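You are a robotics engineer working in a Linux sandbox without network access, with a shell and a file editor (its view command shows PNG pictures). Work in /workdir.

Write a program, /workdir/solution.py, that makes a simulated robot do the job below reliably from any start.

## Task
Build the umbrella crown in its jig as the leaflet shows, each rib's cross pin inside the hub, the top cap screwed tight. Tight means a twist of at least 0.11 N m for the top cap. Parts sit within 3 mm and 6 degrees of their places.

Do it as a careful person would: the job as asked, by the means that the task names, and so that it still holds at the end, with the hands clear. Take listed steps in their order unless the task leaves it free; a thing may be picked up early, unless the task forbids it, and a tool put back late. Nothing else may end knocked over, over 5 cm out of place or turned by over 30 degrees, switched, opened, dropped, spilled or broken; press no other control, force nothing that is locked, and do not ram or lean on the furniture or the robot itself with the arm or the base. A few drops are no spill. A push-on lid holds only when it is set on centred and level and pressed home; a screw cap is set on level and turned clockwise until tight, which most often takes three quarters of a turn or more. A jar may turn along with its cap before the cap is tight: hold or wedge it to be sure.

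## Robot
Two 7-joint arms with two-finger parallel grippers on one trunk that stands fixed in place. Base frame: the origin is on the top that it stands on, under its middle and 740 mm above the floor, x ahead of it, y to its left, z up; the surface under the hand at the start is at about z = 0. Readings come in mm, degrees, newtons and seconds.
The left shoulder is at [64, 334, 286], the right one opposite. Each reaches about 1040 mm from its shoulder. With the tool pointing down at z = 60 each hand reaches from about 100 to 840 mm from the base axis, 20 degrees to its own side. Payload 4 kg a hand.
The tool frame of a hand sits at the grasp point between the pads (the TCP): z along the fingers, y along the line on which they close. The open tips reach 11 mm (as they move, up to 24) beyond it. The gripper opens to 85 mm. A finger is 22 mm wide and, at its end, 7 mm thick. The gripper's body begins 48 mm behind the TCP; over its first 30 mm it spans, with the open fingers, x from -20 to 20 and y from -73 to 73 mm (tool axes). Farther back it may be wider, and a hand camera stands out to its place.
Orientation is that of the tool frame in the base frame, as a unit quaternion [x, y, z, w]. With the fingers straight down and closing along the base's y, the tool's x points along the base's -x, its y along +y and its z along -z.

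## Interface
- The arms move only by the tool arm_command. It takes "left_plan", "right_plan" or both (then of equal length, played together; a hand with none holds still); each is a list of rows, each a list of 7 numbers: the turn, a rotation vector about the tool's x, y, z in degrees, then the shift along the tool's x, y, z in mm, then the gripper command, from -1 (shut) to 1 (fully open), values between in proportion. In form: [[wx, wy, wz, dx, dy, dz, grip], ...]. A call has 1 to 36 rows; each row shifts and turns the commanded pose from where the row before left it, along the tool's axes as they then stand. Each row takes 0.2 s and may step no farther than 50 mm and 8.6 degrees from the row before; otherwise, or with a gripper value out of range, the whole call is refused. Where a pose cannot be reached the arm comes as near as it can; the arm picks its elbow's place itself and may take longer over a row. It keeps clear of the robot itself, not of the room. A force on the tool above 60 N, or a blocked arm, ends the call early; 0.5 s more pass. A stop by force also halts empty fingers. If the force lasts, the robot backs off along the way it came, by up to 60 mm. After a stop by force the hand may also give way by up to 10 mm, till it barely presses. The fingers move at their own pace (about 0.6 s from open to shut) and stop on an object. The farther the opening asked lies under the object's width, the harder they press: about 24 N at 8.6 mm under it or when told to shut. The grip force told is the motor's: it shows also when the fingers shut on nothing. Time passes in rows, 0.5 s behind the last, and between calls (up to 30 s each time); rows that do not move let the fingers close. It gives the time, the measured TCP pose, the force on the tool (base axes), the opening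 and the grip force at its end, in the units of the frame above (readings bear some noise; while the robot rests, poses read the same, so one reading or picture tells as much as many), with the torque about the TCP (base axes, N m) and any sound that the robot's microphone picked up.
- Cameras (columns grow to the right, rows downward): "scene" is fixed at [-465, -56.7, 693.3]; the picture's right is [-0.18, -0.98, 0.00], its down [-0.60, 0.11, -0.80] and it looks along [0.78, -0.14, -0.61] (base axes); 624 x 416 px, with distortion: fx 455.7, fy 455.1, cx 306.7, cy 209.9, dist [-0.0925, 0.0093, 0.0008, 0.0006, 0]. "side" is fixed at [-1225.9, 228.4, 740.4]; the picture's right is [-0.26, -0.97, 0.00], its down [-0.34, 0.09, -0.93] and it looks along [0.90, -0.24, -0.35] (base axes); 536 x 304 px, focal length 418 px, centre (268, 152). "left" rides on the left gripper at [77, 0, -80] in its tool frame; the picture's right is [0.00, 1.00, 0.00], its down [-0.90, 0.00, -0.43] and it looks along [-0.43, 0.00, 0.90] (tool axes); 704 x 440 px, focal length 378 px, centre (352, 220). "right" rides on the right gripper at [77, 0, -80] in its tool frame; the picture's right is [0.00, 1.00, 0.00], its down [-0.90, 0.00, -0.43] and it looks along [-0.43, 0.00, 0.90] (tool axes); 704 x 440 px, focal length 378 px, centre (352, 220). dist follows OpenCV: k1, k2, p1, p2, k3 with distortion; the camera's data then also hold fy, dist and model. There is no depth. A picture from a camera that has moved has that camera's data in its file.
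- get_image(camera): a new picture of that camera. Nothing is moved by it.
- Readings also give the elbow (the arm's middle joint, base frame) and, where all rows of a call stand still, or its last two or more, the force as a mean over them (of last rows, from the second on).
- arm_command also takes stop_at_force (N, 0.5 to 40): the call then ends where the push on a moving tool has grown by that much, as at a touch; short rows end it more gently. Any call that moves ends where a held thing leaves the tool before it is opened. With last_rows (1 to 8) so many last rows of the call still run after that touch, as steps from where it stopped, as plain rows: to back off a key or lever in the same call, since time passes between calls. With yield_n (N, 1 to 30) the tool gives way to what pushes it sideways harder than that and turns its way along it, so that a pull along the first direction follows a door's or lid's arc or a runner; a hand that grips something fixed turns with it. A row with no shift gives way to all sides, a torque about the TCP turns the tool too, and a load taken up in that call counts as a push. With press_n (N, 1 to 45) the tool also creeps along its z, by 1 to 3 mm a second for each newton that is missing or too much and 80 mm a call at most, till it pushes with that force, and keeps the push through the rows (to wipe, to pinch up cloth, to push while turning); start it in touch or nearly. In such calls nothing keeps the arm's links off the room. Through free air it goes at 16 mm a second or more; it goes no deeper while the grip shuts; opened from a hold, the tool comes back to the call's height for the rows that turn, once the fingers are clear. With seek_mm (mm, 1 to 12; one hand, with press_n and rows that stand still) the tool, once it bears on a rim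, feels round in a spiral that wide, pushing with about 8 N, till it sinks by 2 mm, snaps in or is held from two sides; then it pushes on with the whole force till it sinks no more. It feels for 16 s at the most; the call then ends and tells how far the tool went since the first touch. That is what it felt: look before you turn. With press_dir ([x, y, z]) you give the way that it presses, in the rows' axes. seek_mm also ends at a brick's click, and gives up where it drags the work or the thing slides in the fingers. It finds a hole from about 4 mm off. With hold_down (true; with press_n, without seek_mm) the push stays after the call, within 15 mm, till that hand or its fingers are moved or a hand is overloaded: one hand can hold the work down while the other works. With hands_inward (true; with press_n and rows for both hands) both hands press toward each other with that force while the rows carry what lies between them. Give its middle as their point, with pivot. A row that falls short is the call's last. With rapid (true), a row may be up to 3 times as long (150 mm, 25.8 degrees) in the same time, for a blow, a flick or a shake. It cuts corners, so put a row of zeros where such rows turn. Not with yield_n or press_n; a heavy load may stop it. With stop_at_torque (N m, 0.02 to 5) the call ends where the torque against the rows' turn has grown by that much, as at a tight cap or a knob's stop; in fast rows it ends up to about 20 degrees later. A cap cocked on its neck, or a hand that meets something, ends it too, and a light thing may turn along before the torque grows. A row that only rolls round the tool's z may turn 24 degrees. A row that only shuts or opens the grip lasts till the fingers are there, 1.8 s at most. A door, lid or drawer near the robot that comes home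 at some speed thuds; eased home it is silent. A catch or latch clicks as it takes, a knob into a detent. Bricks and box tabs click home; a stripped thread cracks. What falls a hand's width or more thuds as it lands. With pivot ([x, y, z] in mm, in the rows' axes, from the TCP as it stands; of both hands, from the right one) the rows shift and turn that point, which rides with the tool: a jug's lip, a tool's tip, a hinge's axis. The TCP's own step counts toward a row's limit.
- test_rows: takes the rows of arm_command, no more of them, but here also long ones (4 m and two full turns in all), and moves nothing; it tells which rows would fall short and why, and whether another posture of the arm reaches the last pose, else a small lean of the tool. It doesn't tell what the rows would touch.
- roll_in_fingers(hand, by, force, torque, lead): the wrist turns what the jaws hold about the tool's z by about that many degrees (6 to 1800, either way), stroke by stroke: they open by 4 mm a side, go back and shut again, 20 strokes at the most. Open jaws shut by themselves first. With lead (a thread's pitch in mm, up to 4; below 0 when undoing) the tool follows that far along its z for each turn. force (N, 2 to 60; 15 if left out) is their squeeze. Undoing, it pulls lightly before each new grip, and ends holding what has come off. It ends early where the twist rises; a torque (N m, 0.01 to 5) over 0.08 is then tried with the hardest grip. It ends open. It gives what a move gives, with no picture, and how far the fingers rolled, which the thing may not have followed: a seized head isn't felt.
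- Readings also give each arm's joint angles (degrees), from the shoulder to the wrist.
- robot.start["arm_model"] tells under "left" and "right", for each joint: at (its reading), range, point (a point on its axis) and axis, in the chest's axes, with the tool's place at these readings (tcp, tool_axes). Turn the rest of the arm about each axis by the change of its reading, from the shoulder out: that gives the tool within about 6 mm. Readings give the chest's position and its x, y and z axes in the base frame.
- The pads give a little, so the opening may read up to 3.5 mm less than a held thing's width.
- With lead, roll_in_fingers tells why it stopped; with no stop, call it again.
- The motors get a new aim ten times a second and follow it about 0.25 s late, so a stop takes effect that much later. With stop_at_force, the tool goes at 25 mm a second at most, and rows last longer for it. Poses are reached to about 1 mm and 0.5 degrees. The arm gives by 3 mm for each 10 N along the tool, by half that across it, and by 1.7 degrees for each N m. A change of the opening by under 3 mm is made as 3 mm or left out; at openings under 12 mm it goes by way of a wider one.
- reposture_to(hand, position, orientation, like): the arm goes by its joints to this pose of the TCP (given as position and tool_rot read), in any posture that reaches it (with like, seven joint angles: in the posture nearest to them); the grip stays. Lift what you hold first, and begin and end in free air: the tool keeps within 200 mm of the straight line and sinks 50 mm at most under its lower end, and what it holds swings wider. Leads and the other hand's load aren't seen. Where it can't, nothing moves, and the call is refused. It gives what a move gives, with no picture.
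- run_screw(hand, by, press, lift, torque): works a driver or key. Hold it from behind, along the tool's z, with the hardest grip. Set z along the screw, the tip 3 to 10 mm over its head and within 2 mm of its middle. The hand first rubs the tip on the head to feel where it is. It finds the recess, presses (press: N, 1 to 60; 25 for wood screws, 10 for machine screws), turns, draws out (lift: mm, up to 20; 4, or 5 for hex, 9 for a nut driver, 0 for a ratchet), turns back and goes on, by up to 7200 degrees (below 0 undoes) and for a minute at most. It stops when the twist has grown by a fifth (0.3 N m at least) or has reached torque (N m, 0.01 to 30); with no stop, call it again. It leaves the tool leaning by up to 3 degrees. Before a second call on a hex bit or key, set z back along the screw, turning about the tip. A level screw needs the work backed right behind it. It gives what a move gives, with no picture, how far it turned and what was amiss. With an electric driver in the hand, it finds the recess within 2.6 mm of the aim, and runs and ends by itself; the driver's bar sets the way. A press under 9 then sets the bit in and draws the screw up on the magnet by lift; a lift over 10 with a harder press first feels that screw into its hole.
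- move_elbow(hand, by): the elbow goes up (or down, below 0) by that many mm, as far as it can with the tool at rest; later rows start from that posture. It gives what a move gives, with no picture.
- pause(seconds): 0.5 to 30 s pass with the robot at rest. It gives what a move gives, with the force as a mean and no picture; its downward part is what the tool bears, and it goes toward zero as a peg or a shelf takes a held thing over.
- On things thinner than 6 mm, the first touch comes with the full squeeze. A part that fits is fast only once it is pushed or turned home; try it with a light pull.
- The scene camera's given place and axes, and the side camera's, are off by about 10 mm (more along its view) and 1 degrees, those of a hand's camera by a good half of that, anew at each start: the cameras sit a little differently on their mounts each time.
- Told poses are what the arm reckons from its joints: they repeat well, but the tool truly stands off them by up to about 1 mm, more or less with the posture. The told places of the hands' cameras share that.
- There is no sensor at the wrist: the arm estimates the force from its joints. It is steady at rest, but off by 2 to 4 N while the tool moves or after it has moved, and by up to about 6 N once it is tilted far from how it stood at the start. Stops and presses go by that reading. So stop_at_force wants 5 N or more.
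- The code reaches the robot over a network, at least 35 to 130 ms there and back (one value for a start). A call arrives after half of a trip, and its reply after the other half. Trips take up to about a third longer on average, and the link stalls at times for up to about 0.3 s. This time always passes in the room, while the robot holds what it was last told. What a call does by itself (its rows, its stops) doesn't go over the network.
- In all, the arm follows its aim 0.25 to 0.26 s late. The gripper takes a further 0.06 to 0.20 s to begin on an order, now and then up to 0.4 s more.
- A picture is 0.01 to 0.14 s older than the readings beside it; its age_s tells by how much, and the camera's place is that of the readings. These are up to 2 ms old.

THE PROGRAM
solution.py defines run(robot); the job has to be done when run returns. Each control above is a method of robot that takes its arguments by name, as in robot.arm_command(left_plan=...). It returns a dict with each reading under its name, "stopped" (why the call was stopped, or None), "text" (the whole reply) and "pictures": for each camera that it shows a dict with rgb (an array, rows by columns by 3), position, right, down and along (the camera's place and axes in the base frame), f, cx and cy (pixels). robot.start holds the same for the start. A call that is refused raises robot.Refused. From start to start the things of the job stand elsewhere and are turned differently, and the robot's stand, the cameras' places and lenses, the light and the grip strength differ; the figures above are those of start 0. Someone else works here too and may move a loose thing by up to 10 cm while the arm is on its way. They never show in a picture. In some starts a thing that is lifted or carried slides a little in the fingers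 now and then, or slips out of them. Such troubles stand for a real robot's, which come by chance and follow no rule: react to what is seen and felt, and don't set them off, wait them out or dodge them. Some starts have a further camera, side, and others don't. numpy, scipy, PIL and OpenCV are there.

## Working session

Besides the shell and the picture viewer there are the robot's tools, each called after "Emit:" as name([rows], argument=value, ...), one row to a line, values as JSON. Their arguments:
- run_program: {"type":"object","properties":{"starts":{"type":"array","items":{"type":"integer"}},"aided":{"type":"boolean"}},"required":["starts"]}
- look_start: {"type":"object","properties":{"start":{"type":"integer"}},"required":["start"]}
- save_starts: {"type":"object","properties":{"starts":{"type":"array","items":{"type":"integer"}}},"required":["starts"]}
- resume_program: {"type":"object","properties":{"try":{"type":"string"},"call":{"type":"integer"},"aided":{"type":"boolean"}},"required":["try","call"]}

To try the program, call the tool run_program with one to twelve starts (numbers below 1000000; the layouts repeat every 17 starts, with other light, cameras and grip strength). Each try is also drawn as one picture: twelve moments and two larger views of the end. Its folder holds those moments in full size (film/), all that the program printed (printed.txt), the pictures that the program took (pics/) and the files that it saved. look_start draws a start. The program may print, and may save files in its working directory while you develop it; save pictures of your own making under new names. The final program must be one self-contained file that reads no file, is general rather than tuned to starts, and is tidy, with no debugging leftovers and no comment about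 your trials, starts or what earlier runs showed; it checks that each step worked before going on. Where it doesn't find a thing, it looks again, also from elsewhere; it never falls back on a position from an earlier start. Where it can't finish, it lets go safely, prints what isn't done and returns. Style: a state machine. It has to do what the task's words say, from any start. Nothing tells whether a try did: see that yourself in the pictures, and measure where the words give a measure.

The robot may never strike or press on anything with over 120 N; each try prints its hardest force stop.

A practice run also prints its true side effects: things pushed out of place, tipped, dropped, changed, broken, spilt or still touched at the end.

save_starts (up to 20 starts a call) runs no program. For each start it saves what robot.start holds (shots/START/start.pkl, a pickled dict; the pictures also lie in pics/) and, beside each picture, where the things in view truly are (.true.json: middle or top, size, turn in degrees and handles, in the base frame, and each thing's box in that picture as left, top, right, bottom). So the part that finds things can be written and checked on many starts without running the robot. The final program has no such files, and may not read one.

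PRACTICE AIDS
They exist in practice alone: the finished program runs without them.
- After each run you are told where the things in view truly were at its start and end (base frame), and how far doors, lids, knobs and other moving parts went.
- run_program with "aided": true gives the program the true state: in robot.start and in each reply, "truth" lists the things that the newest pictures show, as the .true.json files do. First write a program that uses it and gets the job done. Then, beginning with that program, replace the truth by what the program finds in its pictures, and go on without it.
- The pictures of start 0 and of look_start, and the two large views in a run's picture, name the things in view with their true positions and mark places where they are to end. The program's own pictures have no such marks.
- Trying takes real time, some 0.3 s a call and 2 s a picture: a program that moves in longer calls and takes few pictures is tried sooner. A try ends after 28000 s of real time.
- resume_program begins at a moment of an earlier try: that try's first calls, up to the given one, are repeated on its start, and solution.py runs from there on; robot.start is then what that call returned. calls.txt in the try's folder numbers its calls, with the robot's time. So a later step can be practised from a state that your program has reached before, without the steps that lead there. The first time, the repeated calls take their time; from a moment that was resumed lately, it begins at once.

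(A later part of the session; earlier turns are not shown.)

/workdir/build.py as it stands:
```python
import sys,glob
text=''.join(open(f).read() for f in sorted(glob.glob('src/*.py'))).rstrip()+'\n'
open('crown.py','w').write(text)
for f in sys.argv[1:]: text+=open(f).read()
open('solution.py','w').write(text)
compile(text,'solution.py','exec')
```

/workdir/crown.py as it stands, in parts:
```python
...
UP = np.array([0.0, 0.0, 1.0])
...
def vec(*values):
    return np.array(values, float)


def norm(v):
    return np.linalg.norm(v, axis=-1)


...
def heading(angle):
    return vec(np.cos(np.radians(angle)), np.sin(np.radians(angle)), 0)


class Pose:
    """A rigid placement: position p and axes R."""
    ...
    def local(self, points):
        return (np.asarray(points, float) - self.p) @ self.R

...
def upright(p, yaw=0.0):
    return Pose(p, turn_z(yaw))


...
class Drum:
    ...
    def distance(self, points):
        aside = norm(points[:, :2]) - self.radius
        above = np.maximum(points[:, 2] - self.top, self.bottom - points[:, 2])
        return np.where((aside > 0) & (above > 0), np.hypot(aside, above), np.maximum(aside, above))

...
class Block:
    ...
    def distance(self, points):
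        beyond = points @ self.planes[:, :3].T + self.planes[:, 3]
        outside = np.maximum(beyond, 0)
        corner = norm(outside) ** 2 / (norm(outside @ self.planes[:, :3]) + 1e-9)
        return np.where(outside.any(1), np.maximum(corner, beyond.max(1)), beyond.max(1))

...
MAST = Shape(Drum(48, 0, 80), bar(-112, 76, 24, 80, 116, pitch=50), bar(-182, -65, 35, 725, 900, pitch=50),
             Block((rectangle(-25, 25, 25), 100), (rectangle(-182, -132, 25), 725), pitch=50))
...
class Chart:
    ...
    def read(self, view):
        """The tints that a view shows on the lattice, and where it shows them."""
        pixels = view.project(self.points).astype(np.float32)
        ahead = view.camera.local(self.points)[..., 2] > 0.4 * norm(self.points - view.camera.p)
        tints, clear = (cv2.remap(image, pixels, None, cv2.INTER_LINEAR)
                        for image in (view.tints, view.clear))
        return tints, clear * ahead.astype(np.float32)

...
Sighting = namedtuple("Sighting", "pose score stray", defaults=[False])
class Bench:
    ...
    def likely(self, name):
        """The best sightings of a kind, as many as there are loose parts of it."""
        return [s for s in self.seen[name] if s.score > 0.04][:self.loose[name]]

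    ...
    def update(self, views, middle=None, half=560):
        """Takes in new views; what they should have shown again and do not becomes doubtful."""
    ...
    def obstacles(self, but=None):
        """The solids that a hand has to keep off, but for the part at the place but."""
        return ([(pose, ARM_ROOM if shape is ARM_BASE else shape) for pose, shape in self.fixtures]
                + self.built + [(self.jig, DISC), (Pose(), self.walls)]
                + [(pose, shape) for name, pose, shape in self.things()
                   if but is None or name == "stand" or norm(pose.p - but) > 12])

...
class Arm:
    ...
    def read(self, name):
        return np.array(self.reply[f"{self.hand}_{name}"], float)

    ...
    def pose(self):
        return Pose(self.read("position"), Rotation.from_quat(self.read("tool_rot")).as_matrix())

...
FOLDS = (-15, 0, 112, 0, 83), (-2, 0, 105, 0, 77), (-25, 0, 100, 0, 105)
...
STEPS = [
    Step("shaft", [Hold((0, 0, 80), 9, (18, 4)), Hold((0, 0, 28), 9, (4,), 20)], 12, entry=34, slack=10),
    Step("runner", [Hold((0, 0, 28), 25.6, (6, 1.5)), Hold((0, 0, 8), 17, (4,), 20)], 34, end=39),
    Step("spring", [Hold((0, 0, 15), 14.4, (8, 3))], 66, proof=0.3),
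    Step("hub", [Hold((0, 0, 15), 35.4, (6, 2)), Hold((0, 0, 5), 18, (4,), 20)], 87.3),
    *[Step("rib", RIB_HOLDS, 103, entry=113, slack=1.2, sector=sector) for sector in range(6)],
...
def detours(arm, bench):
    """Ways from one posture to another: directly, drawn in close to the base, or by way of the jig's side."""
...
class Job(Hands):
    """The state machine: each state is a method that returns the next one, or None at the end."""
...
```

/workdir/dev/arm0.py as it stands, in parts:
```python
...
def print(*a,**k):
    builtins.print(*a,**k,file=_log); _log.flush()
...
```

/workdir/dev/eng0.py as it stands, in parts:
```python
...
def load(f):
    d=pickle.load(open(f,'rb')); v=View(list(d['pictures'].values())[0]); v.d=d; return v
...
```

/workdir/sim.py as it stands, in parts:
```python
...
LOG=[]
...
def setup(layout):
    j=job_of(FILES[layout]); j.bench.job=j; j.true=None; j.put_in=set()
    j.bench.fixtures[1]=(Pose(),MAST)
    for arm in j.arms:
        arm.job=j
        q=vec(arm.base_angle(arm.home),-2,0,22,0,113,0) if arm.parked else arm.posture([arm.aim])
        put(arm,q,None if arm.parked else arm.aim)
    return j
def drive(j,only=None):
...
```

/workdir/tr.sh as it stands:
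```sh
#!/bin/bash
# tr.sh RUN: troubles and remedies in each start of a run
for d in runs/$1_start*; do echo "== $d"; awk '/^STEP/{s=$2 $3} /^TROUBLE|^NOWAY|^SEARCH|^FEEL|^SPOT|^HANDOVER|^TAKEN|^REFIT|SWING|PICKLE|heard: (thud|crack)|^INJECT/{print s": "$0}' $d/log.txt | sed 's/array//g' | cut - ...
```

```bash
cd /workdir && python3 - <<'EOF'
s=open('sim.py').read()
s=s.replace("    j.bench.fixtures[1]=(Pose(),MAST)\n","""    j.bench.fixtures[1]=(Pose(),MAST)
    for n,full in FULL.items():
        t=[x for x in TRUTH[layout] if x['name']==full][0]
        if not j.bench.likely(n) or norm(j.bench.likely(n)[0].pose.p[:2]-t['centre'][:2])>10: j.bench.seen[n]=[Sighting(upright([*t['centre'][:2],0],t['yaw']),1)]
""")
s=s.replace("LOG=[]\n","LOG=[]\nTRUTH=pickle.load(open('v/truth.pkl','rb'))\nFULL={'runner':'black runner','spring':'buffer spring','hub':'slotted hub','plate':'brass lock plate','washer':'red washer','cap':'top cap'}\n")
open('sim.py','w').write(s)
EOF
export OMP_NUM_THREADS=1 OPENBLAS_NUM_THREADS=1; (timeout 500 python3 sim.py 0,2,4,6,8 > v/simA.txt 2>&1 &) ; timeout 500 python3 sim.py 1,3,5,7,11 2>&1 | tail -30; sleep 5; cat v/simA.txt | tail -30
```

```text
1 0 49 ['runner:set_down', 'hub:set_down', 'rib:descend:there is no room to grip the rib', 'rib:descend:there is no room to grip the rib', 'rib:descend:there is no room to grip the rib', 'rib:descend:there is no room to grip the rib', 'rib:descend:there is no room to grip the rib', 'rib:hand_over', 'rib:set_down', '0 ways']
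3 0 24 ['runner:set_down', '0 ways']
5 0 24 ['runner:set_down', 'plate:set_down', 'washer:set_down', '0 ways']
7 0 25 ['runner:set_down', 'plate:set_down', '0 ways']
11 0 47 ['runner:set_down', 'spring:set_down', 'washer:set_down', '6 ways']
0 0 12 ['0 ways']
2 0 18 ['0 ways']
4 0 30 ['rib:set_down', 'washer:set_down', 'cap:set_down', '0 ways']
6 0 37 ['rib:descend:there is no room to grip the rib', '0 ways']
8 0 22 ['runner:set_down', 'rib:set_down', '0 ways']
```

```bash
cd /workdir && cat > t11.py <<'EOF'
from sim import *
for L in (1,6,10):
    j=setup(L)
    print(L,[(s.pose.p.round().tolist(),round(s.pose.yaw),round(s.score,2)) for s in j.bench.seen['rib'][:8]])
    print('  ',[(x['centre'],x['yaw']) for x in TRUTH[L] if 'rib' in x['name']])
    if L==1:
        drive(j)
        for a in LOG:
            if a[0] in('STEP','PLAN','SPOT','SHORT','HANDOVER'): print(*a)
EOF
python3 t11.py | cut -c1-420 | sed 's/array//g' | awk 'NR<=2 || /^(6|10) |^   \[/ || /STEP rib/{p=1} /STEP plate/{p=0} NR<=2||p||/^(6|10) |^   \[/' | head -70; ./tr.sh 026 | grep -A8 start1
```

```text
1 [([290.0, -61.0, 12.0], -36, 0.28), ([272.0, -83.0, 12.0], -38, 0.22), ([196.0, -189.0, 12.0], -38, 0.14), ([255.0, -107.0, 12.0], -37, 0.11), ([238.0, -131.0, 12.0], -36, 0.06), ([451.0, 232.0, 12.0], -89, 0.04), ([454.0, -58.0, 12.0], 91, 0.03), ([452.0, 99.0, 12.0], 91, 0.03)]
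   [([287.0, -65.0, 15.0], -36.0), ([269.0, -89.0, 15.0], -38.0), ([252.0, -113.0, 15.0], -37.0), ([234.0, -137.0, 15.0], -35.0), ([216.0, -161.0, 15.0], -37.0), ([198.0, -186.0, 15.0], -38.0), ([240.0, -123.0, 6.0], -127.0)]
STEP shaft 0
PLAN True ('right', ([238.04, 250.07,  92.4 ]), -127, 0, 25, 14, ([ 73.,  45.,   0.,  53.,  -0.,  83., -20.]))
PLAN True ('right', ([238.04, 250.07,  92.4 ]), -127, 0, 25, 1, ([ 73.,  45.,   0.,  53.,  -0.,  83., -20.]))
STEP runner 0
PLAN True None
PLAN False ('left', ([148.54, 500.47,  47.77]), -90, 12, 41.6, 29, ([-71.,  11.,   0., 132.,  -5.,  49., -15.]))
PLAN True None
PLAN False ('left', ([148.54, 500.47,  47.77]), -90, 12, 41.6, 16, ([-71.,  11.,   0., 132.,  -5.,  49., -15.]))
PLAN True ('left', ([339.56, 364.63,  46.01]), -165, 0, 41.6, 0, ([ -7.,  11.,   0., 129.,  -0.,  39.,  -8.]))
SPOT (([341.9 , 365.98,  47.77]), 12, ([-12.,  20.,   0., 120.,  -5.,  51., -15.]), 0)
STEP runner 0
PLAN True ('left', ([339.56, 364.63,  46.01]), -165, 0, 41.6, 0, ([ -7.,  11.,   0., 129.,  -0.,  39.,  -8.]))
PLAN True ('left', ([339.56, 364.63,  46.01]), -165, 0, 41.6, 0, ([ -7.,  11.,   0., 129.,  -0.,  39.,  -8.]))
STEP spring 0
PLAN True ('left', ([306.58, 289.7 ,  31.27]), -150, 0, 30.4, 0, ([  9.,   3.,   0., 130.,  -0.,  47., -39.]))
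PLAN True ('left', ([306.58, 289.7 ,  31.27]), -150, 0, 30.4, 0, ([  9.,   3.,   0., 130.,  -0.,  47., -39.]))
STEP hub 0
PLAN True None
PLAN False ('left', ([120.47,  11.71,  33.91]), 56, 12, 51.4, 18, ([ 64.,   5.,   0., 129., -16.,  41.,  71.]))
PLAN True None
PLAN False ('left', ([120.47,  11.71,  33.91]), 56, 12, 51.4, 16, ([ 64.,   5.,   0., 129., -16.,  41.,  71.]))
PLAN True ('left', ([159.56, -25.37,  32.13]), 30, 0, 51.4, 0, ([ 74.,  17.,   0., 111.,  -0.,  52.,  76.]))
SPOT (([161.99, -24.71,  33.91]), 12, ([ 64.,  25.,   0., 116., -17.,  43., 114.]), 1)
STEP hub 0
PLAN True ('left', ([159.56, -25.37,  32.13]), 30, 0, 51.4, 1, ([ 74.,  17.,   0., 111.,  -0.,  52.,  76.]))
PLAN True ('left', ([159.56, -25.37,  32.13]), 30, 0, 51.4, 0, ([ 74.,  17.,   0., 111.,  -0.,  52.,  76.]))
STEP rib 0
PLAN True ('left', ([280.29, -54.06,  35.34]), 144, 0, 14.7, 8, ([ 60.,  25.,   0.,  98.,  -0.,  57., -24.]))
PLAN True ('left', ([280.29, -54.06,  35.34]), 144, 0, 14.7, 6, ([ 60.,  25.,   0.,  98.,  -0.,  57., -24.]))
STEP rib 1
PLAN True ('left', ([262.09, -75.74,  35.34]), 142, 0, 14.7, 5, ([ 63.,  27.,   0.,  96.,  -0.,  57., -26.]))
PLAN True ('left', ([262.09, -75.74,  35.34]), 142, 0, 14.7, 5, ([ 63.,  27.,   0.,  96.,  -0.,  57., -26.]))
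STEP rib 2
PLAN True ('left', ([ 186.69, -181.39,   35.34]), 142, 0, 14.7, 3, ([ 76.,  39.,   0.,  84.,  -0.,  57., -38.]))
PLAN True ('left', ([ 186.69, -181.39,   35.34]), 142, 0, 14.7, 1, ([ 76.,  39.,   0.,  84.,  -0.,  57., -38.]))
STEP rib 3
PLAN True ('left', ([ 245.45, -100.17,   35.34]), -37, 0, 14.7, 7, ([ 67.,  32.,   0.,  97.,  -0.,  51., 150.]))
PLAN True ('left', ([ 245.45, -100.17,   35.34]), -37, 0, 14.7, 7, ([ 67.,  32.,   0.,  97.,  -0.,  51., 150.]))
STEP rib 4
PLAN True ('left', ([ 227.88, -123.83,   35.34]), 144, 0, 14.7, 1, ([ 70.,  34.,   0.,  94.,  -0.,  52., -34.]))
PLAN True ('left', ([ 227.88, -123.83,   35.34]), 144, 0, 14.7, 0, ([ 70.,  34.,   0.,  94.,  -0.,  52., -34.]))
STEP rib 5
PLAN True None
PLAN False None
PLAN False ('left', ([450.1 , 277.13,  35.46]), -89, 48, 9.7, 102, ([-34.,  45.,   0., 103., -42.,  69., -28.]))
PLAN True None
PLAN False None
PLAN False None
STEP rib 5
STEP rib 5
PLAN True None
PLAN False None
PLAN False ('left', ([450.1 , 277.13,  35.46]), -89, 48, 9.7, 103, ([-34.,  45.,   0., 103., -42.,  69., -28.]))
PLAN True None
PLAN False None
PLAN False None
STEP rib 5
STEP rib 5
PLAN True None
PLAN False None
PLAN False ('left', ([450.1 , 277.13,  35.46]), -89, 48, 9.7, 103, ([-34.,  45.,   0., 103., -42.,  69., -28.]))
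PLAN True None
PLAN False None
PLAN False None
STEP rib 5
STEP rib 5
PLAN True None
PLAN False None
== runs/026_start1
runner0: SPOT [129.56 184.63   0.  ] [125.8  178.11  48.4 ] 36 [  94.   27.    0.  122.  -88.  -19. -120.]
runner0: NOWAY there is no free way for the hand
runner0: NOWAY there is no free way for the hand
runner0: TROUBLE there is no free way for the hand
runner0: SPOT [129.56 184.63   0.  ] [133.32 191.15  48.4 ] 36 [ 76.  68.   0.  33. -10. 114. -18.]
runner0:    SWING REFUSED [62. 25. -1. 75.  1. 80. -0.] [130.15 178.05 260.  ] [ 76.  62.   0.  23. -12. 129. -21.] it found no way there; nothing moved
runner0: NOWAY it found no way there; nothing moved
runner0:    SWING REFUSED [62. 25. -1. 75.  1. 80. -0.] [130.15 178.05 260.  ] [ 76.  62.   0.  23. -12. 129. -21.] it found no way there; nothing moved
```

```bash
cd /workdir && python3 - <<'EOF'
s=open('sim.py').read()
s=s.replace("    for arm in j.arms:\n        arm.job=j","""    ribs=[x for x in TRUTH[layout] if x['name']=='umbrella rib']
    if len(ribs)==6: j.bench.seen['rib']=[Sighting(upright([*(vec(*x['centre'])+0.5*heading(x['yaw']))[:2],12],x['yaw']),1) for x in ribs]
    for arm in j.arms:
        arm.job=j""")
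open('sim.py','w').write(s)
EOF
cat > cover.py <<'EOF'
from sim import *
import copy as cp
def clone(j):
    memo={id(s):s for s in STEPS}; memo.update({id(v):v for v in vars(crown).values() if isinstance(v,(Shape,Drum,Block))}); memo[id(j.arm.robot)]=j.arm.robot; memo[id(j.bench.walls)]=j.bench.walls
    for a in j.arms: memo[id(a.robot.start)]=a.robot.start; a.reply={k:v for k,v in a.reply.items() if k!='pictures'}
    return cp.deepcopy(j,memo)
N=int(sys.argv[2]); seed=int(sys.argv[3]) if len(sys.argv)>3 else 0
for L in map(int,sys.argv[1].split(',')):
    j=setup(L); rng=np.random.default_rng(L+100*seed)
    while j.todo:
        step=j.step
        if step.name not in('rib','shaft'):
            for k in range(N):
                old=j.bench.likely(step.name)[0]
                for _ in range(200):
                    p=old.pose.p+rng.uniform(30,100)*heading(rng.uniform(0,360))
                    ball=np.array([[0,0,10,1.0]])
                    if min((s.distance(q.local((p+6*UP)[None])))[0] for q,s in j.bench.obstacles(old.pose.p))>step.kind.radius+10: break
                c=clone(j); c.bench.seen[step.name]=[old._replace(pose=Pose(p,old.pose.R))]
                t=time.time()
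                c.search=lambda: c.give_up if c.true is None or not c.missing else Job.search(c); 
                def search(c=c): return Job.search(c) if c.missing and c.true is not None and len(c.visited)<2 else c.give_up
                c.search=search
                notes=drive(c,step)
                ok=not c.todo or c.step is not step
                print(L,step.name,p[:2].round(),'OK' if ok else 'FAIL',round(time.time()-t),notes,flush=True)
        drive(j,step)
        if j.todo and j.step is step: print(L,'STUCK',step.name); break
EOF
export OMP_NUM_THREADS=1 OPENBLAS_NUM_THREADS=1; (python3 cover.py 0,2,4,6,8,10,12,14,16 4 > v/covA.txt 2>&1 &) ; timeout 570 python3 cover.py 1,3,5,7,9,11,13,15 4 > v/covB.txt 2>&1; cat v/cov[AB].txt | grep -c OK; cat v/cov[AB].txt | grep -v " OK " | cut -c1-250; tail -qn1 v/cov[AB].txt
```

```text
292
12 washer [105.  10.] OK 6 ['washer:set_down', '0 ways']
11 spring [189. 557.] OK 2 ['0 ways']
```

```bash
cd /workdir && pkill -f cover.py; cat v/covA.txt | grep -v " OK " | cut -c1-250
python3 build.py dev/wrap.py; python3 names.py | tail -3
```

```text
stored, never read []
unknown attrs ['__dict__', '_replace', 'cost', 'opening', 'way']
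long lines [884, 1937, 2061, 2064]
```

Emit:
run_program(starts=[368,371,363,370,358,357,359,360,361,362,364,365])

```text
start 368: the program ran to its end; ended at 833 s after 386 calls; force stops 0; side effects: none; picture: runs/030_start368/film.png
truly, at the start (base frame, mm): umbrella shaft middle [284.0, 324.0, 65.0], turned -111.0 degrees; black runner middle [180.0, 267.0, 16.0], turned -141.0 degrees; buffer spring middle [162.0, 462.0, 10.0], turned -23.0 degrees; slotted hub middle [238.0, 18.0, 10.0], turned 33.0 degrees; brass lock plate middle [347.0, 251.0, 5.0], turned -30.0 degrees; red washer middle [112.0, 202.0, 3.0], turned -53.0 degrees; umbrella rib middle [207.0, -66.0, 15.0], turned -26.0 degrees; umbrella rib middle [193.0, -93.0, 15.0], turned -28.0 degrees; umbrella rib middle [180.0, -119.0, 15.0], turned -27.0 degrees; umbrella rib middle [166.0, -146.0, 15.0], turned -25.0 degrees; umbrella rib middle [153.0, -173.0, 15.0], turned -27.0 degrees; umbrella rib middle [139.0, -200.0, 15.0], turned -28.0 degrees; top cap middle [370.0, 472.0, 9.0], turned 161.0 degrees; crown leaflet middle [520.0, 128.0, 133.0], turned -91.0 degrees; rib rest middle [170.0, -131.0, 6.0], turned -117.0 degrees; shaft stand middle [284.0, 324.0, 13.0], turned -111.0 degrees
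truly, at the end (base frame, mm): umbrella shaft middle [230.0, 155.0, 71.0], turned -97.0 degrees; black runner middle [230.0, 155.0, 50.0], turned 173.0 degrees; slotted hub middle [230.0, 155.0, 98.0], turned 26.0 degrees; brass lock plate middle [230.0, 155.0, 113.0], turned -33.0 degrees; umbrella rib middle [285.0, 186.0, 106.0], turned 30.0 degrees; umbrella rib middle [284.0, 123.0, 106.0], turned -29.0 degrees; umbrella rib middle [176.0, 187.0, 106.0], turned 151.0 degrees; umbrella rib middle [231.0, 218.0, 106.0], turned 90.0 degrees; umbrella rib middle [229.0, 93.0, 106.0], turned -89.0 degrees; umbrella rib middle [175.0, 124.0, 106.0], turned -149.0 degrees; top cap middle [230.0, 155.0, 132.0], turned 90.0 degrees; shaft stand middle [284.0, 324.0, 13.0], turned -111.0 degrees; crown leaflet middle [520.0, 128.0, 133.0], turned -91.0 degrees; rib rest middle [170.0, -131.0, 6.0], turned -117.0 degrees
The crown is built.

start 371: the program ran to its end; ended at 823 s after 392 calls; force stops 0; side effects: none; picture: runs/030_start371/film.png
truly, at the start (base frame, mm): umbrella shaft middle [421.0, 341.0, 65.0], turned -109.0 degrees; black runner middle [451.0, 215.0, 16.0], turned 173.0 degrees; buffer spring middle [384.0, 409.0, 10.0], turned 21.0 degrees; slotted hub middle [209.0, 141.0, 10.0], turned 156.0 degrees; brass lock plate middle [141.0, 535.0, 5.0], turned -73.0 degrees; red washer middle [321.0, 293.0, 3.0], turned 53.0 degrees; umbrella rib middle [153.0, -9.0, 15.0], turned 34.0 degrees; umbrella rib middle [170.0, -34.0, 15.0], turned 32.0 degrees; umbrella rib middle [186.0, -59.0, 15.0], turned 33.0 degrees; umbrella rib middle [202.0, -85.0, 15.0], turned 34.0 degrees; umbrella rib middle [218.0, -110.0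, 15.0], turned 33.0 degrees; umbrella rib middle [235.0, -135.0, 15.0], turned 32.0 degrees; top cap middle [275.0, 341.0, 9.0], turned -80.0 degrees; shaft stand middle [421.0, 341.0, 13.0], turned -109.0 degrees; rib rest middle [191.0, -74.0, 6.0], turned -57.0 degrees; crown leaflet middle [626.0, 256.0, 133.0], turned -88.0 degrees
truly, at the end (base frame, mm): umbrella shaft middle [330.0, 155.0, 71.0], turned -98.0 degrees; black runner middle [330.0, 155.0, 50.0], turned 175.0 degrees; buffer spring middle [330.0, 155.0, 76.0], turned 6.0 degrees; slotted hub middle [330.0, 155.0, 98.0], turned -156.0 degrees; brass lock plate middle [330.0, 155.0, 113.0], turned -119.0 degrees; red washer middle [330.0, 155.0, 121.0], turned 79.0 degrees; umbrella rib middle [385.0, 186.0, 106.0], turned 31.0 degrees; umbrella rib middle [331.0, 218.0, 106.0], turned 91.0 degrees; umbrella rib middle [276.0, 187.0, 106.0], turned 151.0 degrees; umbrella rib middle [275.0, 124.0, 106.0], turned -149.0 degrees; umbrella rib middle [329.0, 92.0, 106.0], turned -89.0 degrees; umbrella rib middle [384.0, 123.0, 106.0], turned -29.0 degrees; top cap middle [330.0, 155.0, 132.0], turned -120.0 degrees; shaft stand middle [421.0, 341.0, 13.0], turned -109.0 degrees; crown leaflet middle [626.0, 256.0, 133.0], turned -88.0 degrees; rib rest middle [191.0, -74.0, 6.0], turned -57.0 degrees
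truly, parts that move: white tip turns from 0 (shut) to 90 (open) degrees: -5 at the start, -5 to -5 on the way, -5 at the end
The crown is built.

start 363: the program ran to its end; ended at 709 s after 339 calls; force stops 0; side effects: none; picture: runs/030_start363/film.png
truly, at the start (base frame, mm): umbrella shaft middle [293.0, 407.0, 65.0], turned -125.0 degrees; black runner middle [414.0, 378.0, 16.0], turned -159.0 degrees; buffer spring middle [354.0, 339.0, 10.0], turned 27.0 degrees; slotted hub middle [418.0, 524.0, 10.0], turned -55.0 degrees; brass lock plate middle [524.0, 449.0, 5.0], turned -114.0 degrees; red washer middle [203.0, 354.0, 3.0], turned -109.0 degrees; umbrella rib middle [218.0, 20.0, 15.0], turned -14.0 degrees; umbrella rib middle [210.0, -9.0, 15.0], turned -16.0 degrees; umbrella rib middle [202.0, -38.0, 15.0], turned -15.0 degrees; umbrella rib middle [194.0, -67.0, 15.0], turned -14.0 degrees; umbrella rib middle [186.0, -96.0, 15.0], turned -15.0 degrees; umbrella rib middle [178.0, -125.0, 15.0], turned -16.0 degrees; top cap middle [394.0, 457.0, 9.0], turned -12.0 degrees; crown leaflet middle [612.0, 135.0, 133.0], turned -85.0 degrees; rib rest middle [194.0, -52.0, 6.0], turned -105.0 degrees; shaft stand middle [293.0, 407.0, 13.0], turned -125.0 degrees
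truly, at the end (base frame, mm): umbrella shaft middle [330.0, 155.0, 71.0], turned -157.0 degrees; black runner middle [330.0, 155.0, 50.0], turned -177.0 degrees; buffer spring middle [330.0, 155.0, 76.0], turned 12.0 degrees; slotted hub middle [330.0, 155.0, 98.0], turned -94.0 degrees; brass lock plate middle [330.0, 155.0, 113.0], turned -133.0 degrees; red washer middle [330.0, 155.0, 121.0], turned -114.0 degrees; umbrella rib middle [385.0, 186.0, 106.0], turned 31.0 degrees; umbrella rib middle [331.0, 218.0, 106.0], turned 91.0 degrees; umbrella rib middle [275.0, 124.0, 106.0], turned -150.0 degrees; umbrella rib middle [329.0, 92.0, 106.0], turned -89.0 degrees; umbrella rib middle [276.0, 187.0, 106.0], turned 151.0 degrees; umbrella rib middle [384.0, 123.0, 106.0], turned -29.0 degrees; top cap middle [330.0, 155.0, 132.0], turned -85.0 degrees; crown leaflet middle [612.0, 135.0, 133.0], turned -85.0 degrees; rib rest middle [194.0, -52.0, 6.0], turned -105.0 degrees; shaft stand middle [293.0, 407.0, 13.0], turned -126.0 degrees
The crown is built.

start 370: the program ran to its end; ended at 2193 s after 660 calls; force stops 0; side effects: none; picture: runs/030_start370/film.png
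truly, at the start (base frame, mm): umbrella shaft middle [302.0, 253.0, 65.0], turned -112.0 degrees; black runner middle [407.0, 218.0, 16.0], turned -124.0 degrees; buffer spring middle [127.0, 420.0, 10.0], turned -116.0 degrees; slotted hub middle [283.0, 448.0, 10.0], turned -131.0 degrees; brass lock plate middle [175.0, 170.0, 5.0], turned -82.0 degrees; red washer middle [258.0, 342.0, 3.0], turned 120.0 degrees; umbrella rib middle [260.0, -67.0, 15.0], turned 10.0 degrees; umbrella rib middle [265.0, -97.0, 15.0], turned 8.0 degrees; umbrella rib middle [270.0, -126.0, 15.0], turned 9.0 degrees; umbrella rib middle [275.0, -156.0, 15.0], turned 11.0 degrees; umbrella rib middle [280.0, -186.0, 15.0], turned 9.0 degrees; umbrella rib middle [284.0, -215.0, 15.0], turned 8.0 degrees; top cap middle [408.0, 276.0, 9.0], turned -17.0 degrees; crown leaflet middle [577.0, 96.0, 133.0], turned -96.0 degrees; shaft stand middle [302.0, 253.0, 13.0], turned -112.0 degrees; rib rest middle [269.0, -142.0, 6.0], turned -81.0 degrees
truly, at the end (base frame, mm): umbrella shaft middle [330.0, 105.0, 71.0], turned -90.0 degrees; black runner middle [330.0, 105.0, 50.0], turned -121.0 degrees; buffer spring middle [330.0, 105.0, 76.0], turned 141.0 degrees; slotted hub middle [330.0, 105.0, 98.0], turned -151.0 degrees; brass lock plate middle [175.0, 170.0, 5.0], turned -82.0 degrees; red washer middle [258.0, 342.0, 3.0], turned 120.0 degrees; umbrella rib middle [386.0, 137.0, 106.0], turned 30.0 degrees; umbrella rib middle [330.0, 169.0, 106.0], turned 90.0 degrees; umbrella rib middle [278.0, 76.0, 15.0], turned 119.0 degrees; umbrella rib middle [275.0, 73.0, 106.0], turned -150.0 degrees; umbrella rib middle [330.0, 41.0, 106.0], turned -90.0 degrees; umbrella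 rib middle [276.0, 137.0, 106.0], turned 150.0 degrees; top cap middle [408.0, 276.0, 9.0], turned -17.0 degrees; bare stem middle [397.0, 910.0, 15.0], turned 3.0 degrees; bare stem middle [397.0, 874.0, 15.0], turned 1.0 degrees; bare stem middle [397.0, 838.0, 15.0], turned 0.0 degrees
truly, parts that move: white tip turns from 0 (shut) to 90 (open) degrees: -5 at the start, -5 to -5 on the way, -5 at the end; white tip turns from 0 (shut) to 90 (open) degrees: 8 at the start, 8 to 8 on the way, 8 at the end; white tip turns from 0 (shut) to 90 (open) degrees: -5 at the start, -5 to 8 on the way, 8 at the end; white tip turns from 0 (shut) to 90 (open) degrees: 3 at the start, 3 to 3 on the way, 3 at the end
No rib is found that a hand can grip.
Not done: rib, plate, washer, cap

start 358: the program ran to its end; ended at 985 s after 461 calls; force stops 0; side effects: none; picture: runs/030_start358/film.png
truly, at the start (base frame, mm): umbrella shaft middle [238.0, 250.0, 65.0], turned -67.0 degrees; black runner middle [148.0, 498.0, 16.0], turned -35.0 degrees; buffer spring middle [302.0, 296.0, 10.0], turned 147.0 degrees; slotted hub middle [114.0, 7.0, 10.0], turned -20.0 degrees; brass lock plate middle [138.0, 114.0, 5.0], turned 10.0 degrees; red washer middle [383.0, 244.0, 3.0], turned 36.0 degrees; umbrella rib middle [287.0, -65.0, 15.0], turned -36.0 degrees; umbrella rib middle [269.0, -89.0, 15.0], turned -38.0 degrees; umbrella rib middle [252.0, -113.0, 15.0], turned -37.0 degrees; umbrella rib middle [234.0, -137.0, 15.0], turned -35.0 degrees; umbrella rib middle [216.0, -161.0, 15.0], turned -37.0 degrees; umbrella rib middle [198.0, -185.0, 15.0], turned -38.0 degrees; top cap middle [390.0, 404.0, 9.0], turned 112.0 degrees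; crown leaflet middle [549.0, 91.0, 133.0], turned -89.0 degrees; rib rest middle [240.0, -123.0, 6.0], turned -127.0 degrees; shaft stand middle [238.0, 250.0, 13.0], turned -67.0 degrees
truly, at the end (base frame, mm): umbrella shaft middle [280.0, 105.0, 71.0], turned -97.0 degrees; black runner middle [280.0, 105.0, 50.0], turned -111.0 degrees; buffer spring middle [280.0, 105.0, 76.0], turned 169.0 degrees; slotted hub middle [280.0, 105.0, 98.0], turned -34.0 degrees; brass lock plate middle [280.0, 105.0, 113.0], turned 6.0 degrees; red washer middle [280.0, 105.0, 120.0], turned 31.0 degrees; umbrella rib middle [281.0, 168.0, 106.0], turned 90.0 degrees; umbrella rib middle [226.0, 137.0, 106.0], turned 151.0 degrees; umbrella rib middle [334.0, 136.0, 106.0], turned 30.0 degrees; umbrella rib middle [225.0, 74.0, 106.0], turned -149.0 degrees; umbrella rib middle [279.0, 42.0, 106.0], turned -89.0 degrees; umbrella rib middle [334.0, 73.0, 106.0], turned -30.0 degrees; top cap middle [280.0, 105.0, 132.0], turned 38.0 degrees; shaft stand middle [238.0, 250.0, 13.0], turned -67.0 degrees; crown leaflet middle [549.0, 91.0, 133.0], turned -89.0 degrees; rib rest middle [240.0, -123.0, 6.0], turned -127.0 degrees
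The crown is built.

start 357: the program ran to its end; ended at 967 s after 424 calls; force stops 0; side effects: none; picture: runs/030_start357/film.png
truly, at the start (base frame, mm): umbrella shaft middle [264.0, 81.0, 65.0], turned -23.0 degrees; black runner middle [6.0, -86.0, 16.0], turned -57.0 degrees; buffer spring middle [51.0, -170.0, 10.0], turned 46.0 degrees; slotted hub middle [198.0, -73.0, 10.0], turned -38.0 degrees; brass lock plate middle [218.0, 195.0, 5.0], turned 147.0 degrees; red washer middle [137.0, -112.0, 3.0], turned -130.0 degrees; umbrella rib middle [340.0, -332.0, 15.0], turned 53.0 degrees; umbrella rib middle [364.0, -350.0, 15.0], turned 51.0 degrees; umbrella rib middle [387.0, -369.0, 15.0], turned 52.0 degrees; umbrella rib middle [411.0, -387.0, 15.0], turned 54.0 degrees; umbrella rib middle [435.0, -406.0, 15.0], turned 52.0 degrees; umbrella rib middle [458.0, -424.0, 15.0], turned 51.0 degrees; top cap middle [171.0, -5.0, 9.0], turned 116.0 degrees; crown leaflet middle [564.0, -73.0, 133.0], turned -49.0 degrees; rib rest middle [397.0, -381.0, 6.0], turned -38.0 degrees
truly, at the end (base frame, mm): umbrella shaft middle [336.0, -152.0, 71.0], turned -52.0 degrees; black runner middle [336.0, -152.0, 50.0], turned -104.0 degrees; buffer spring middle [336.0, -152.0, 76.0], turned 61.0 degrees; slotted hub middle [336.0, -152.0, 98.0], turned -47.0 degrees; brass lock plate middle [336.0, -152.0, 113.0], turned 161.0 degrees; umbrella rib middle [380.0, -197.0, 106.0], turned -45.0 degrees; umbrella rib middle [397.0, -136.0, 106.0], turned 15.0 degrees; umbrella rib middle [319.0, -213.0, 106.0], turned -105.0 degrees; umbrella rib middle [292.0, -107.0, 106.0], turned 135.0 degrees; umbrella rib middle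 [275.0, -168.0, 106.0], turned -165.0 degrees; umbrella rib middle [352.0, -91.0, 106.0], turned 76.0 degrees; top cap middle [336.0, -152.0, 132.0], turned 68.0 degrees; crown leaflet middle [564.0, -73.0, 133.0], turned -49.0 degrees; rib rest middle [397.0, -381.0, 6.0], turned -38.0 degrees; shaft stand middle [264.0, 81.0, 13.0], turned -23.0 degrees
truly, parts that move: white tip turns from 0 (shut) to 90 (open) degrees: -5 at the start, -5 to -5 on the way, -5 at the end
The crown is built.

start 359: the program ran to its end; ended at 782 s after 365 calls; force stops 0; side effects: none; picture: runs/030_start359/film.png
truly, at the start (base frame, mm): umbrella shaft middle [172.0, 19.0, 65.0], turned -48.0 degrees; black runner middle [255.0, 33.0, 16.0], turned -57.0 degrees; buffer spring middle [167.0, 107.0, 10.0], turned -110.0 degrees; slotted hub middle [190.0, -227.0, 10.0], turned 43.0 degrees; brass lock plate middle [197.0, 206.0, 5.0], turned 134.0 degrees; red washer middle [301.0, 135.0, 3.0], turned 75.0 degrees; umbrella rib middle [409.0, -336.0, 15.0], turned 27.0 degrees; umbrella rib middle [422.0, -363.0, 15.0], turned 25.0 degrees; umbrella rib middle [436.0, -389.0, 15.0], turned 26.0 degrees; umbrella rib middle [449.0, -416.0, 15.0], turned 28.0 degrees; umbrella rib middle [462.0, -443.0, 15.0], turned 26.0 degrees; umbrella rib middle [476.0, -470.0, 15.0], turned 25.0 degrees; top cap middle [61.0, -163.0, 9.0], turned -43.0 degrees; crown leaflet middle [602.0, -37.0, 133.0], turned -44.0 degrees; rib rest middle [439.0, -405.0, 6.0], turned -64.0 degrees
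truly, at the end (base frame, mm): umbrella shaft middle [336.0, -152.0, 71.0], turned -52.0 degrees; black runner middle [336.0, -152.0, 50.0], turned -60.0 degrees; buffer spring middle [336.0, -152.0, 76.0], turned -109.0 degrees; slotted hub middle [336.0, -152.0, 98.0], turned -168.0 degrees; brass lock plate middle [336.0, -151.0, 113.0], turned 132.0 degrees; red washer middle [336.0, -152.0, 121.0], turned 67.0 degrees; umbrella rib middle [397.0, -136.0, 106.0], turned 15.0 degrees; umbrella rib middle [292.0, -107.0, 106.0], turned 135.0 degrees; umbrella rib middle [353.0, -91.0, 106.0], turned 75.0 degrees; umbrella rib middle [275.0, -168.0, 106.0], turned -165.0 degrees; umbrella rib middle [319.0, -213.0, 106.0], turned -105.0 degrees; umbrella rib middle [380.0, -197.0, 106.0], turned -45.0 degrees; top cap middle [336.0, -152.0, 132.0], turned -68.0 degrees; crown leaflet middle [602.0, -37.0, 133.0], turned -44.0 degrees; shaft stand middle [172.0, 19.0, 13.0], turned -48.0 degrees; rib rest middle [439.0, -405.0, 6.0], turned -64.0 degrees
truly, parts that move: white tip turns from 0 (shut) to 90 (open) degrees: 8 at the start, 8 to 8 on the way, 8 at the end
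The crown is built.

start 360: the program ran to its end; ended at 946 s after 406 calls; force stops 0; side effects: none; picture: runs/030_start360/film.png
truly, at the start (base frame, mm): umbrella shaft middle [173.0, 291.0, 65.0], turned -71.0 degrees; black runner middle [177.0, 487.0, 16.0], turned -39.0 degrees; buffer spring middle [369.0, 201.0, 10.0], turned 93.0 degrees; slotted hub middle [140.0, 45.0, 10.0], turned 180.0 degrees; brass lock plate middle [266.0, 314.0, 5.0], turned 125.0 degrees; red washer middle [374.0, 414.0, 3.0], turned 37.0 degrees; umbrella rib middle [382.0, -49.0, 15.0], turned -37.0 degrees; umbrella rib middle [364.0, -73.0, 15.0], turned -39.0 degrees; umbrella rib middle [346.0, -97.0, 15.0], turned -38.0 degrees; umbrella rib middle [327.0, -120.0, 15.0], turned -36.0 degrees; umbrella rib middle [309.0, -144.0, 15.0], turned -38.0 degrees; umbrella rib middle [291.0, -168.0, 15.0], turned -39.0 degrees; top cap middle [368.0, 32.0, 9.0], turned 37.0 degrees; crown leaflet middle [523.0, 239.0, 133.0], turned -91.0 degrees; rib rest middle [334.0, -106.0, 6.0], turned -128.0 degrees; shaft stand middle [173.0, 291.0, 13.0], turned -71.0 degrees
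truly, at the end (base frame, mm): umbrella shaft middle [230.0, 155.0, 71.0], turned -97.0 degrees; black runner middle [230.0, 155.0, 50.0], turned -105.0 degrees; buffer spring middle [230.0, 155.0, 76.0], turned 110.0 degrees; slotted hub middle [230.0, 155.0, 98.0], turned 146.0 degrees; brass lock plate middle [230.0, 155.0, 113.0], turned 121.0 degrees; red washer middle [230.0, 155.0, 121.0], turned 1.0 degrees; umbrella rib middle [285.0, 186.0, 106.0], turned 31.0 degrees; umbrella rib middle [176.0, 187.0, 106.0], turned 151.0 degrees; umbrella rib middle [284.0, 123.0, 106.0], turned -29.0 degrees; umbrella rib middle [175.0, 124.0, 106.0], turned -150.0 degrees; umbrella rib middle [229.0, 92.0, 106.0], turned -90.0 degrees; umbrella rib middle [231.0, 218.0, 106.0], turned 91.0 degrees; top cap middle [230.0, 155.0, 132.0], turned -3.0 degrees; shaft stand middle [173.0, 291.0, 13.0], turned -71.0 degrees; crown leaflet middle [523.0, 239.0, 133.0], turned -91.0 degrees; rib rest middle [334.0, -106.0, 6.0], turned -128.0 degrees
The crown is built.

start 361: the program ran to its end; ended at 861 s after 423 calls; force stops 0; side effects: none; picture: runs/030_start361/film.png
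truly, at the start (base frame, mm): umbrella shaft middle [281.0, 287.0, 65.0], turned -86.0 degrees; black runner middle [339.0, 516.0, 16.0], turned -177.0 degrees; buffer spring middle [357.0, 300.0, 10.0], turned 93.0 degrees; slotted hub middle [178.0, 180.0, 10.0], turned 55.0 degrees; brass lock plate middle [415.0, 264.0, 5.0], turned -26.0 degrees; red washer middle [143.0, 504.0, 3.0], turned 95.0 degrees; umbrella rib middle [308.0, -115.0, 15.0], turned -26.0 degrees; umbrella rib middle [294.0, -142.0, 15.0], turned -28.0 degrees; umbrella rib middle [281.0, -168.0, 15.0], turned -27.0 degrees; umbrella rib middle [267.0, -195.0, 15.0], turned -26.0 degrees; umbrella rib middle [253.0, -221.0, 15.0], turned -27.0 degrees; umbrella rib middle [239.0, -248.0, 15.0], turned -28.0 degrees; top cap middle [289.0, 395.0, 9.0], turned -153.0 degrees; crown leaflet middle [567.0, 28.0, 133.0], turned -88.0 degrees; rib rest middle [271.0, -180.0, 6.0], turned -117.0 degrees; shaft stand middle [281.0, 287.0, 13.0], turned -86.0 degrees
truly, at the end (base frame, mm): umbrella shaft middle [330.0, 105.0, 71.0], turned -97.0 degrees; black runner middle [330.0, 105.0, 50.0], turned 135.0 degrees; slotted hub middle [330.0, 105.0, 98.0], turned 26.0 degrees; brass lock plate middle [330.0, 105.0, 113.0], turned -27.0 degrees; umbrella rib middle [276.0, 137.0, 106.0], turned 150.0 degrees; umbrella rib middle [275.0, 74.0, 106.0], turned -149.0 degrees; umbrella rib middle [385.0, 136.0, 106.0], turned 31.0 degrees; umbrella rib middle [331.0, 168.0, 106.0], turned 90.0 degrees; umbrella rib middle [329.0, 43.0, 106.0], turned -89.0 degrees; umbrella rib middle [384.0, 73.0, 106.0], turned -29.0 degrees; top cap middle [330.0, 105.0, 132.0], turned 108.0 degrees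; crown leaflet middle [567.0, 28.0, 133.0], turned -88.0 degrees; shaft stand middle [281.0, 287.0, 13.0], turned -86.0 degrees; rib rest middle [271.0, -180.0, 6.0], turned -117.0 degrees
The crown is built.

start 362: the program ran to its end; ended at 1321 s after 572 calls; force stops 0; side effects: none; picture: runs/030_start362/film.png
truly, at the start (base frame, mm): umbrella shaft middle [287.0, 300.0, 65.0], turned -112.0 degrees; black runner middle [219.0, 469.0, 16.0], turned 92.0 degrees; buffer spring middle [343.0, 228.0, 10.0], turned 11.0 degrees; slotted hub middle [395.0, 354.0, 10.0], turned 34.0 degrees; brass lock plate middle [175.0, 392.0, 5.0], turned -96.0 degrees; red washer middle [258.0, 230.0, 3.0], turned 129.0 degrees; umbrella rib middle [132.0, -104.0, 15.0], turned 30.0 degrees; umbrella rib middle [146.0, -131.0, 15.0], turned 28.0 degrees; umbrella rib middle [160.0, -157.0, 15.0], turned 29.0 degrees; umbrella rib middle [175.0, -183.0, 15.0], turned 30.0 degrees; umbrella rib middle [189.0, -210.0, 15.0], turned 29.0 degrees; umbrella rib middle [203.0, -236.0, 15.0], turned 28.0 degrees; top cap middle [118.0, 147.0, 9.0], turned 56.0 degrees; crown leaflet middle [504.0, 94.0, 133.0], turned -92.0 degrees; shaft stand middle [287.0, 300.0, 13.0], turned -112.0 degrees; white tip middle [461.0, 759.0, 15.0], turned to -5.0 degrees (shut 0.0, open 90.0)
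truly, at the end (base frame, mm): umbrella shaft middle [279.0, 105.0, 71.0], turned -90.0 degrees; black runner middle [280.0, 105.0, 50.0], turned -1.0 degrees; buffer spring middle [280.0, 105.0, 76.0], turned 36.0 degrees; slotted hub middle [279.0, 105.0, 98.0], turned -28.0 degrees; brass lock plate middle [278.0, 105.0, 113.0], turned -110.0 degrees; red washer middle [278.0, 105.0, 121.0], turned 134.0 degrees; umbrella rib middle [279.0, 168.0, 106.0], turned 88.0 degrees; umbrella rib middle [334.0, 74.0, 106.0], turned -30.0 degrees; umbrella rib middle [224.0, 73.0, 106.0], turned -150.0 degrees; umbrella rib middle [223.0, 137.0, 106.0], turned 149.0 degrees; umbrella rib middle [333.0, 136.0, 106.0], turned 29.0 degrees; umbrella rib middle [279.0, 42.0, 106.0], turned -89.0 degrees; top cap middle [278.0, 105.0, 132.0], turned 27.0 degrees; crown leaflet middle [504.0, 94.0, 133.0], turned -92.0 degrees; shaft stand middle [286.0, 300.0, 13.0], turned -112.0 degrees; rib rest middle [164.0, -172.0, 6.0], turned -61.0 degrees
truly, parts that move: white tip turns from 0 (shut) to 90 (open) degrees: -5 at the start, -5 to -5 on the way, -5 at the end
The crown is built.

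start 364: the program ran to its end; ended at 3154 s after 932 calls; force stops 0; side effects: none; picture: runs/030_start364/film.png
truly, at the start (base frame, mm): umbrella shaft middle [336.0, 318.0, 65.0], turned -86.0 degrees; black runner middle [47.0, 454.0, 16.0], turned -167.0 degrees; buffer spring middle [445.0, 203.0, 10.0], turned -53.0 degrees; slotted hub middle [487.0, 338.0, 10.0], turned -115.0 degrees; brass lock plate middle [325.0, 226.0, 5.0], turned -165.0 degrees; red washer middle [128.0, 204.0, 3.0], turned 48.0 degrees; umbrella rib middle [244.0, -51.0, 15.0], turned -14.0 degrees; umbrella rib middle [236.0, -80.0, 15.0], turned -16.0 degrees; umbrella rib middle [228.0, -109.0, 15.0], turned -15.0 degrees; umbrella rib middle [220.0, -137.0, 15.0], turned -14.0 degrees; umbrella rib middle [212.0, -166.0, 15.0], turned -15.0 degrees; umbrella rib middle [204.0, -195.0, 15.0], turned -16.0 degrees; top cap middle [145.0, 77.0, 9.0], turned -169.0 degrees; crown leaflet middle [576.0, 75.0, 133.0], turned -89.0 degrees; rib rest middle [220.0, -122.0, 6.0], turned -105.0 degrees; white tip middle [460.0, 760.0, 15.0], turned to -5.0 degrees (shut 0.0, open 90.0)
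truly, at the end (base frame, mm): umbrella shaft middle [280.0, 105.0, 71.0], turned -98.0 degrees; black runner middle [280.0, 105.0, 50.0], turned 71.0 degrees; buffer spring middle [280.0, 105.0, 76.0], turned -53.0 degrees; slotted hub middle [280.0, 105.0, 98.0], turned -154.0 degrees; brass lock plate middle [280.0, 105.0, 113.0], turned -177.0 degrees; red washer middle [280.0, 105.0, 121.0], turned 44.0 degrees; umbrella rib middle [334.0, 73.0, 106.0], turned -29.0 degrees; umbrella rib middle [281.0, 168.0, 106.0], turned 91.0 degrees; umbrella rib middle [335.0, 136.0, 106.0], turned 31.0 degrees; umbrella rib middle [279.0, 42.0, 106.0], turned -89.0 degrees; umbrella rib middle [226.0, 137.0, 106.0], turned 151.0 degrees; umbrella rib middle [225.0, 74.0, 106.0], turned -149.0 degrees; top cap middle [280.0, 105.0, 132.0], turned -180.0 degrees; shaft stand middle [336.0, 318.0, 13.0], turned -86.0 degrees; crown leaflet middle [576.0, 75.0, 133.0], turned -89.0 degrees; rib rest middle [220.0, -122.0, 6.0], turned -105.0 degrees
truly, parts that move: white tip turns from 0 (shut) to 90 (open) degrees: -5 at the start, -7 to 8 on the way, -5 at the end; white tip turns from 0 (shut) to 90 (open) degrees: -5 at the start, -5 to -5 on the way, -5 at the end; white tip turns from 0 (shut) to 90 (open) degrees: 8 at the start, 8 to 8 on the way, 8 at the end; white tip turns from 0 (shut) to 90 (open) degrees: 3 at the start, 3 to 3 on the way, 3 at the end; white tip turns from 0 (shut) to 90 (open) degrees: -7 at the start, -7 to -7 on the way, -7 at the end; white tip turns from 0 (shut) to 90 (open) degrees: 4 at the start, 4 to 4 on the way, 4 at the end
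The crown is built.

start 365: the program ran to its end; ended at 967 s after 450 calls; force stops 0; side effects: none; picture: runs/030_start365/film.png
truly, at the start (base frame, mm): umbrella shaft middle [359.0, 304.0, 65.0], turned -82.0 degrees; black runner middle [153.0, 304.0, 16.0], turned -23.0 degrees; buffer spring middle [136.0, 195.0, 10.0], turned -27.0 degrees; slotted hub middle [181.0, 53.0, 10.0], turned -117.0 degrees; brass lock plate middle [193.0, 584.0, 5.0], turned -13.0 degrees; red washer middle [433.0, 526.0, 3.0], turned 65.0 degrees; umbrella rib middle [270.0, -14.0, 15.0], turned 11.0 degrees; umbrella rib middle [275.0, -43.0, 15.0], turned 9.0 degrees; umbrella rib middle [280.0, -73.0, 15.0], turned 10.0 degrees; umbrella rib middle [285.0, -102.0, 15.0], turned 11.0 degrees; umbrella rib middle [290.0, -132.0, 15.0], turned 10.0 degrees; umbrella rib middle [295.0, -162.0, 15.0], turned 9.0 degrees; top cap middle [336.0, 407.0, 9.0], turned -158.0 degrees; crown leaflet middle [532.0, 175.0, 133.0], turned -89.0 degrees; rib rest middle [279.0, -88.0, 6.0], turned -80.0 degrees; shaft stand middle [359.0, 304.0, 13.0], turned -82.0 degrees
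truly, at the end (base frame, mm): umbrella shaft middle [280.0, 155.0, 71.0], turned -97.0 degrees; black runner middle [280.0, 155.0, 50.0], turned 24.0 degrees; slotted hub middle [280.0, 155.0, 98.0], turned -35.0 degrees; brass lock plate middle [280.0, 156.0, 113.0], turned -100.0 degrees; red washer middle [280.0, 156.0, 121.0], turned 18.0 degrees; umbrella rib middle [335.0, 186.0, 106.0], turned 31.0 degrees; umbrella rib middle [281.0, 218.0, 106.0], turned 91.0 degrees; umbrella rib middle [226.0, 187.0, 106.0], turned 151.0 degrees; umbrella rib middle [334.0, 123.0, 106.0], turned -29.0 degrees; umbrella rib middle [279.0, 92.0, 106.0], turned -89.0 degrees; umbrella rib middle [225.0, 124.0, 106.0], turned -149.0 degrees; top cap middle [280.0, 155.0, 132.0], turned 147.0 degrees; crown leaflet middle [532.0, 175.0, 133.0], turned -89.0 degrees; shaft stand middle [359.0, 304.0, 13.0], turned -82.0 degrees; rib rest middle [279.0, -88.0, 6.0], turned -80.0 degrees
The crown is built.
```

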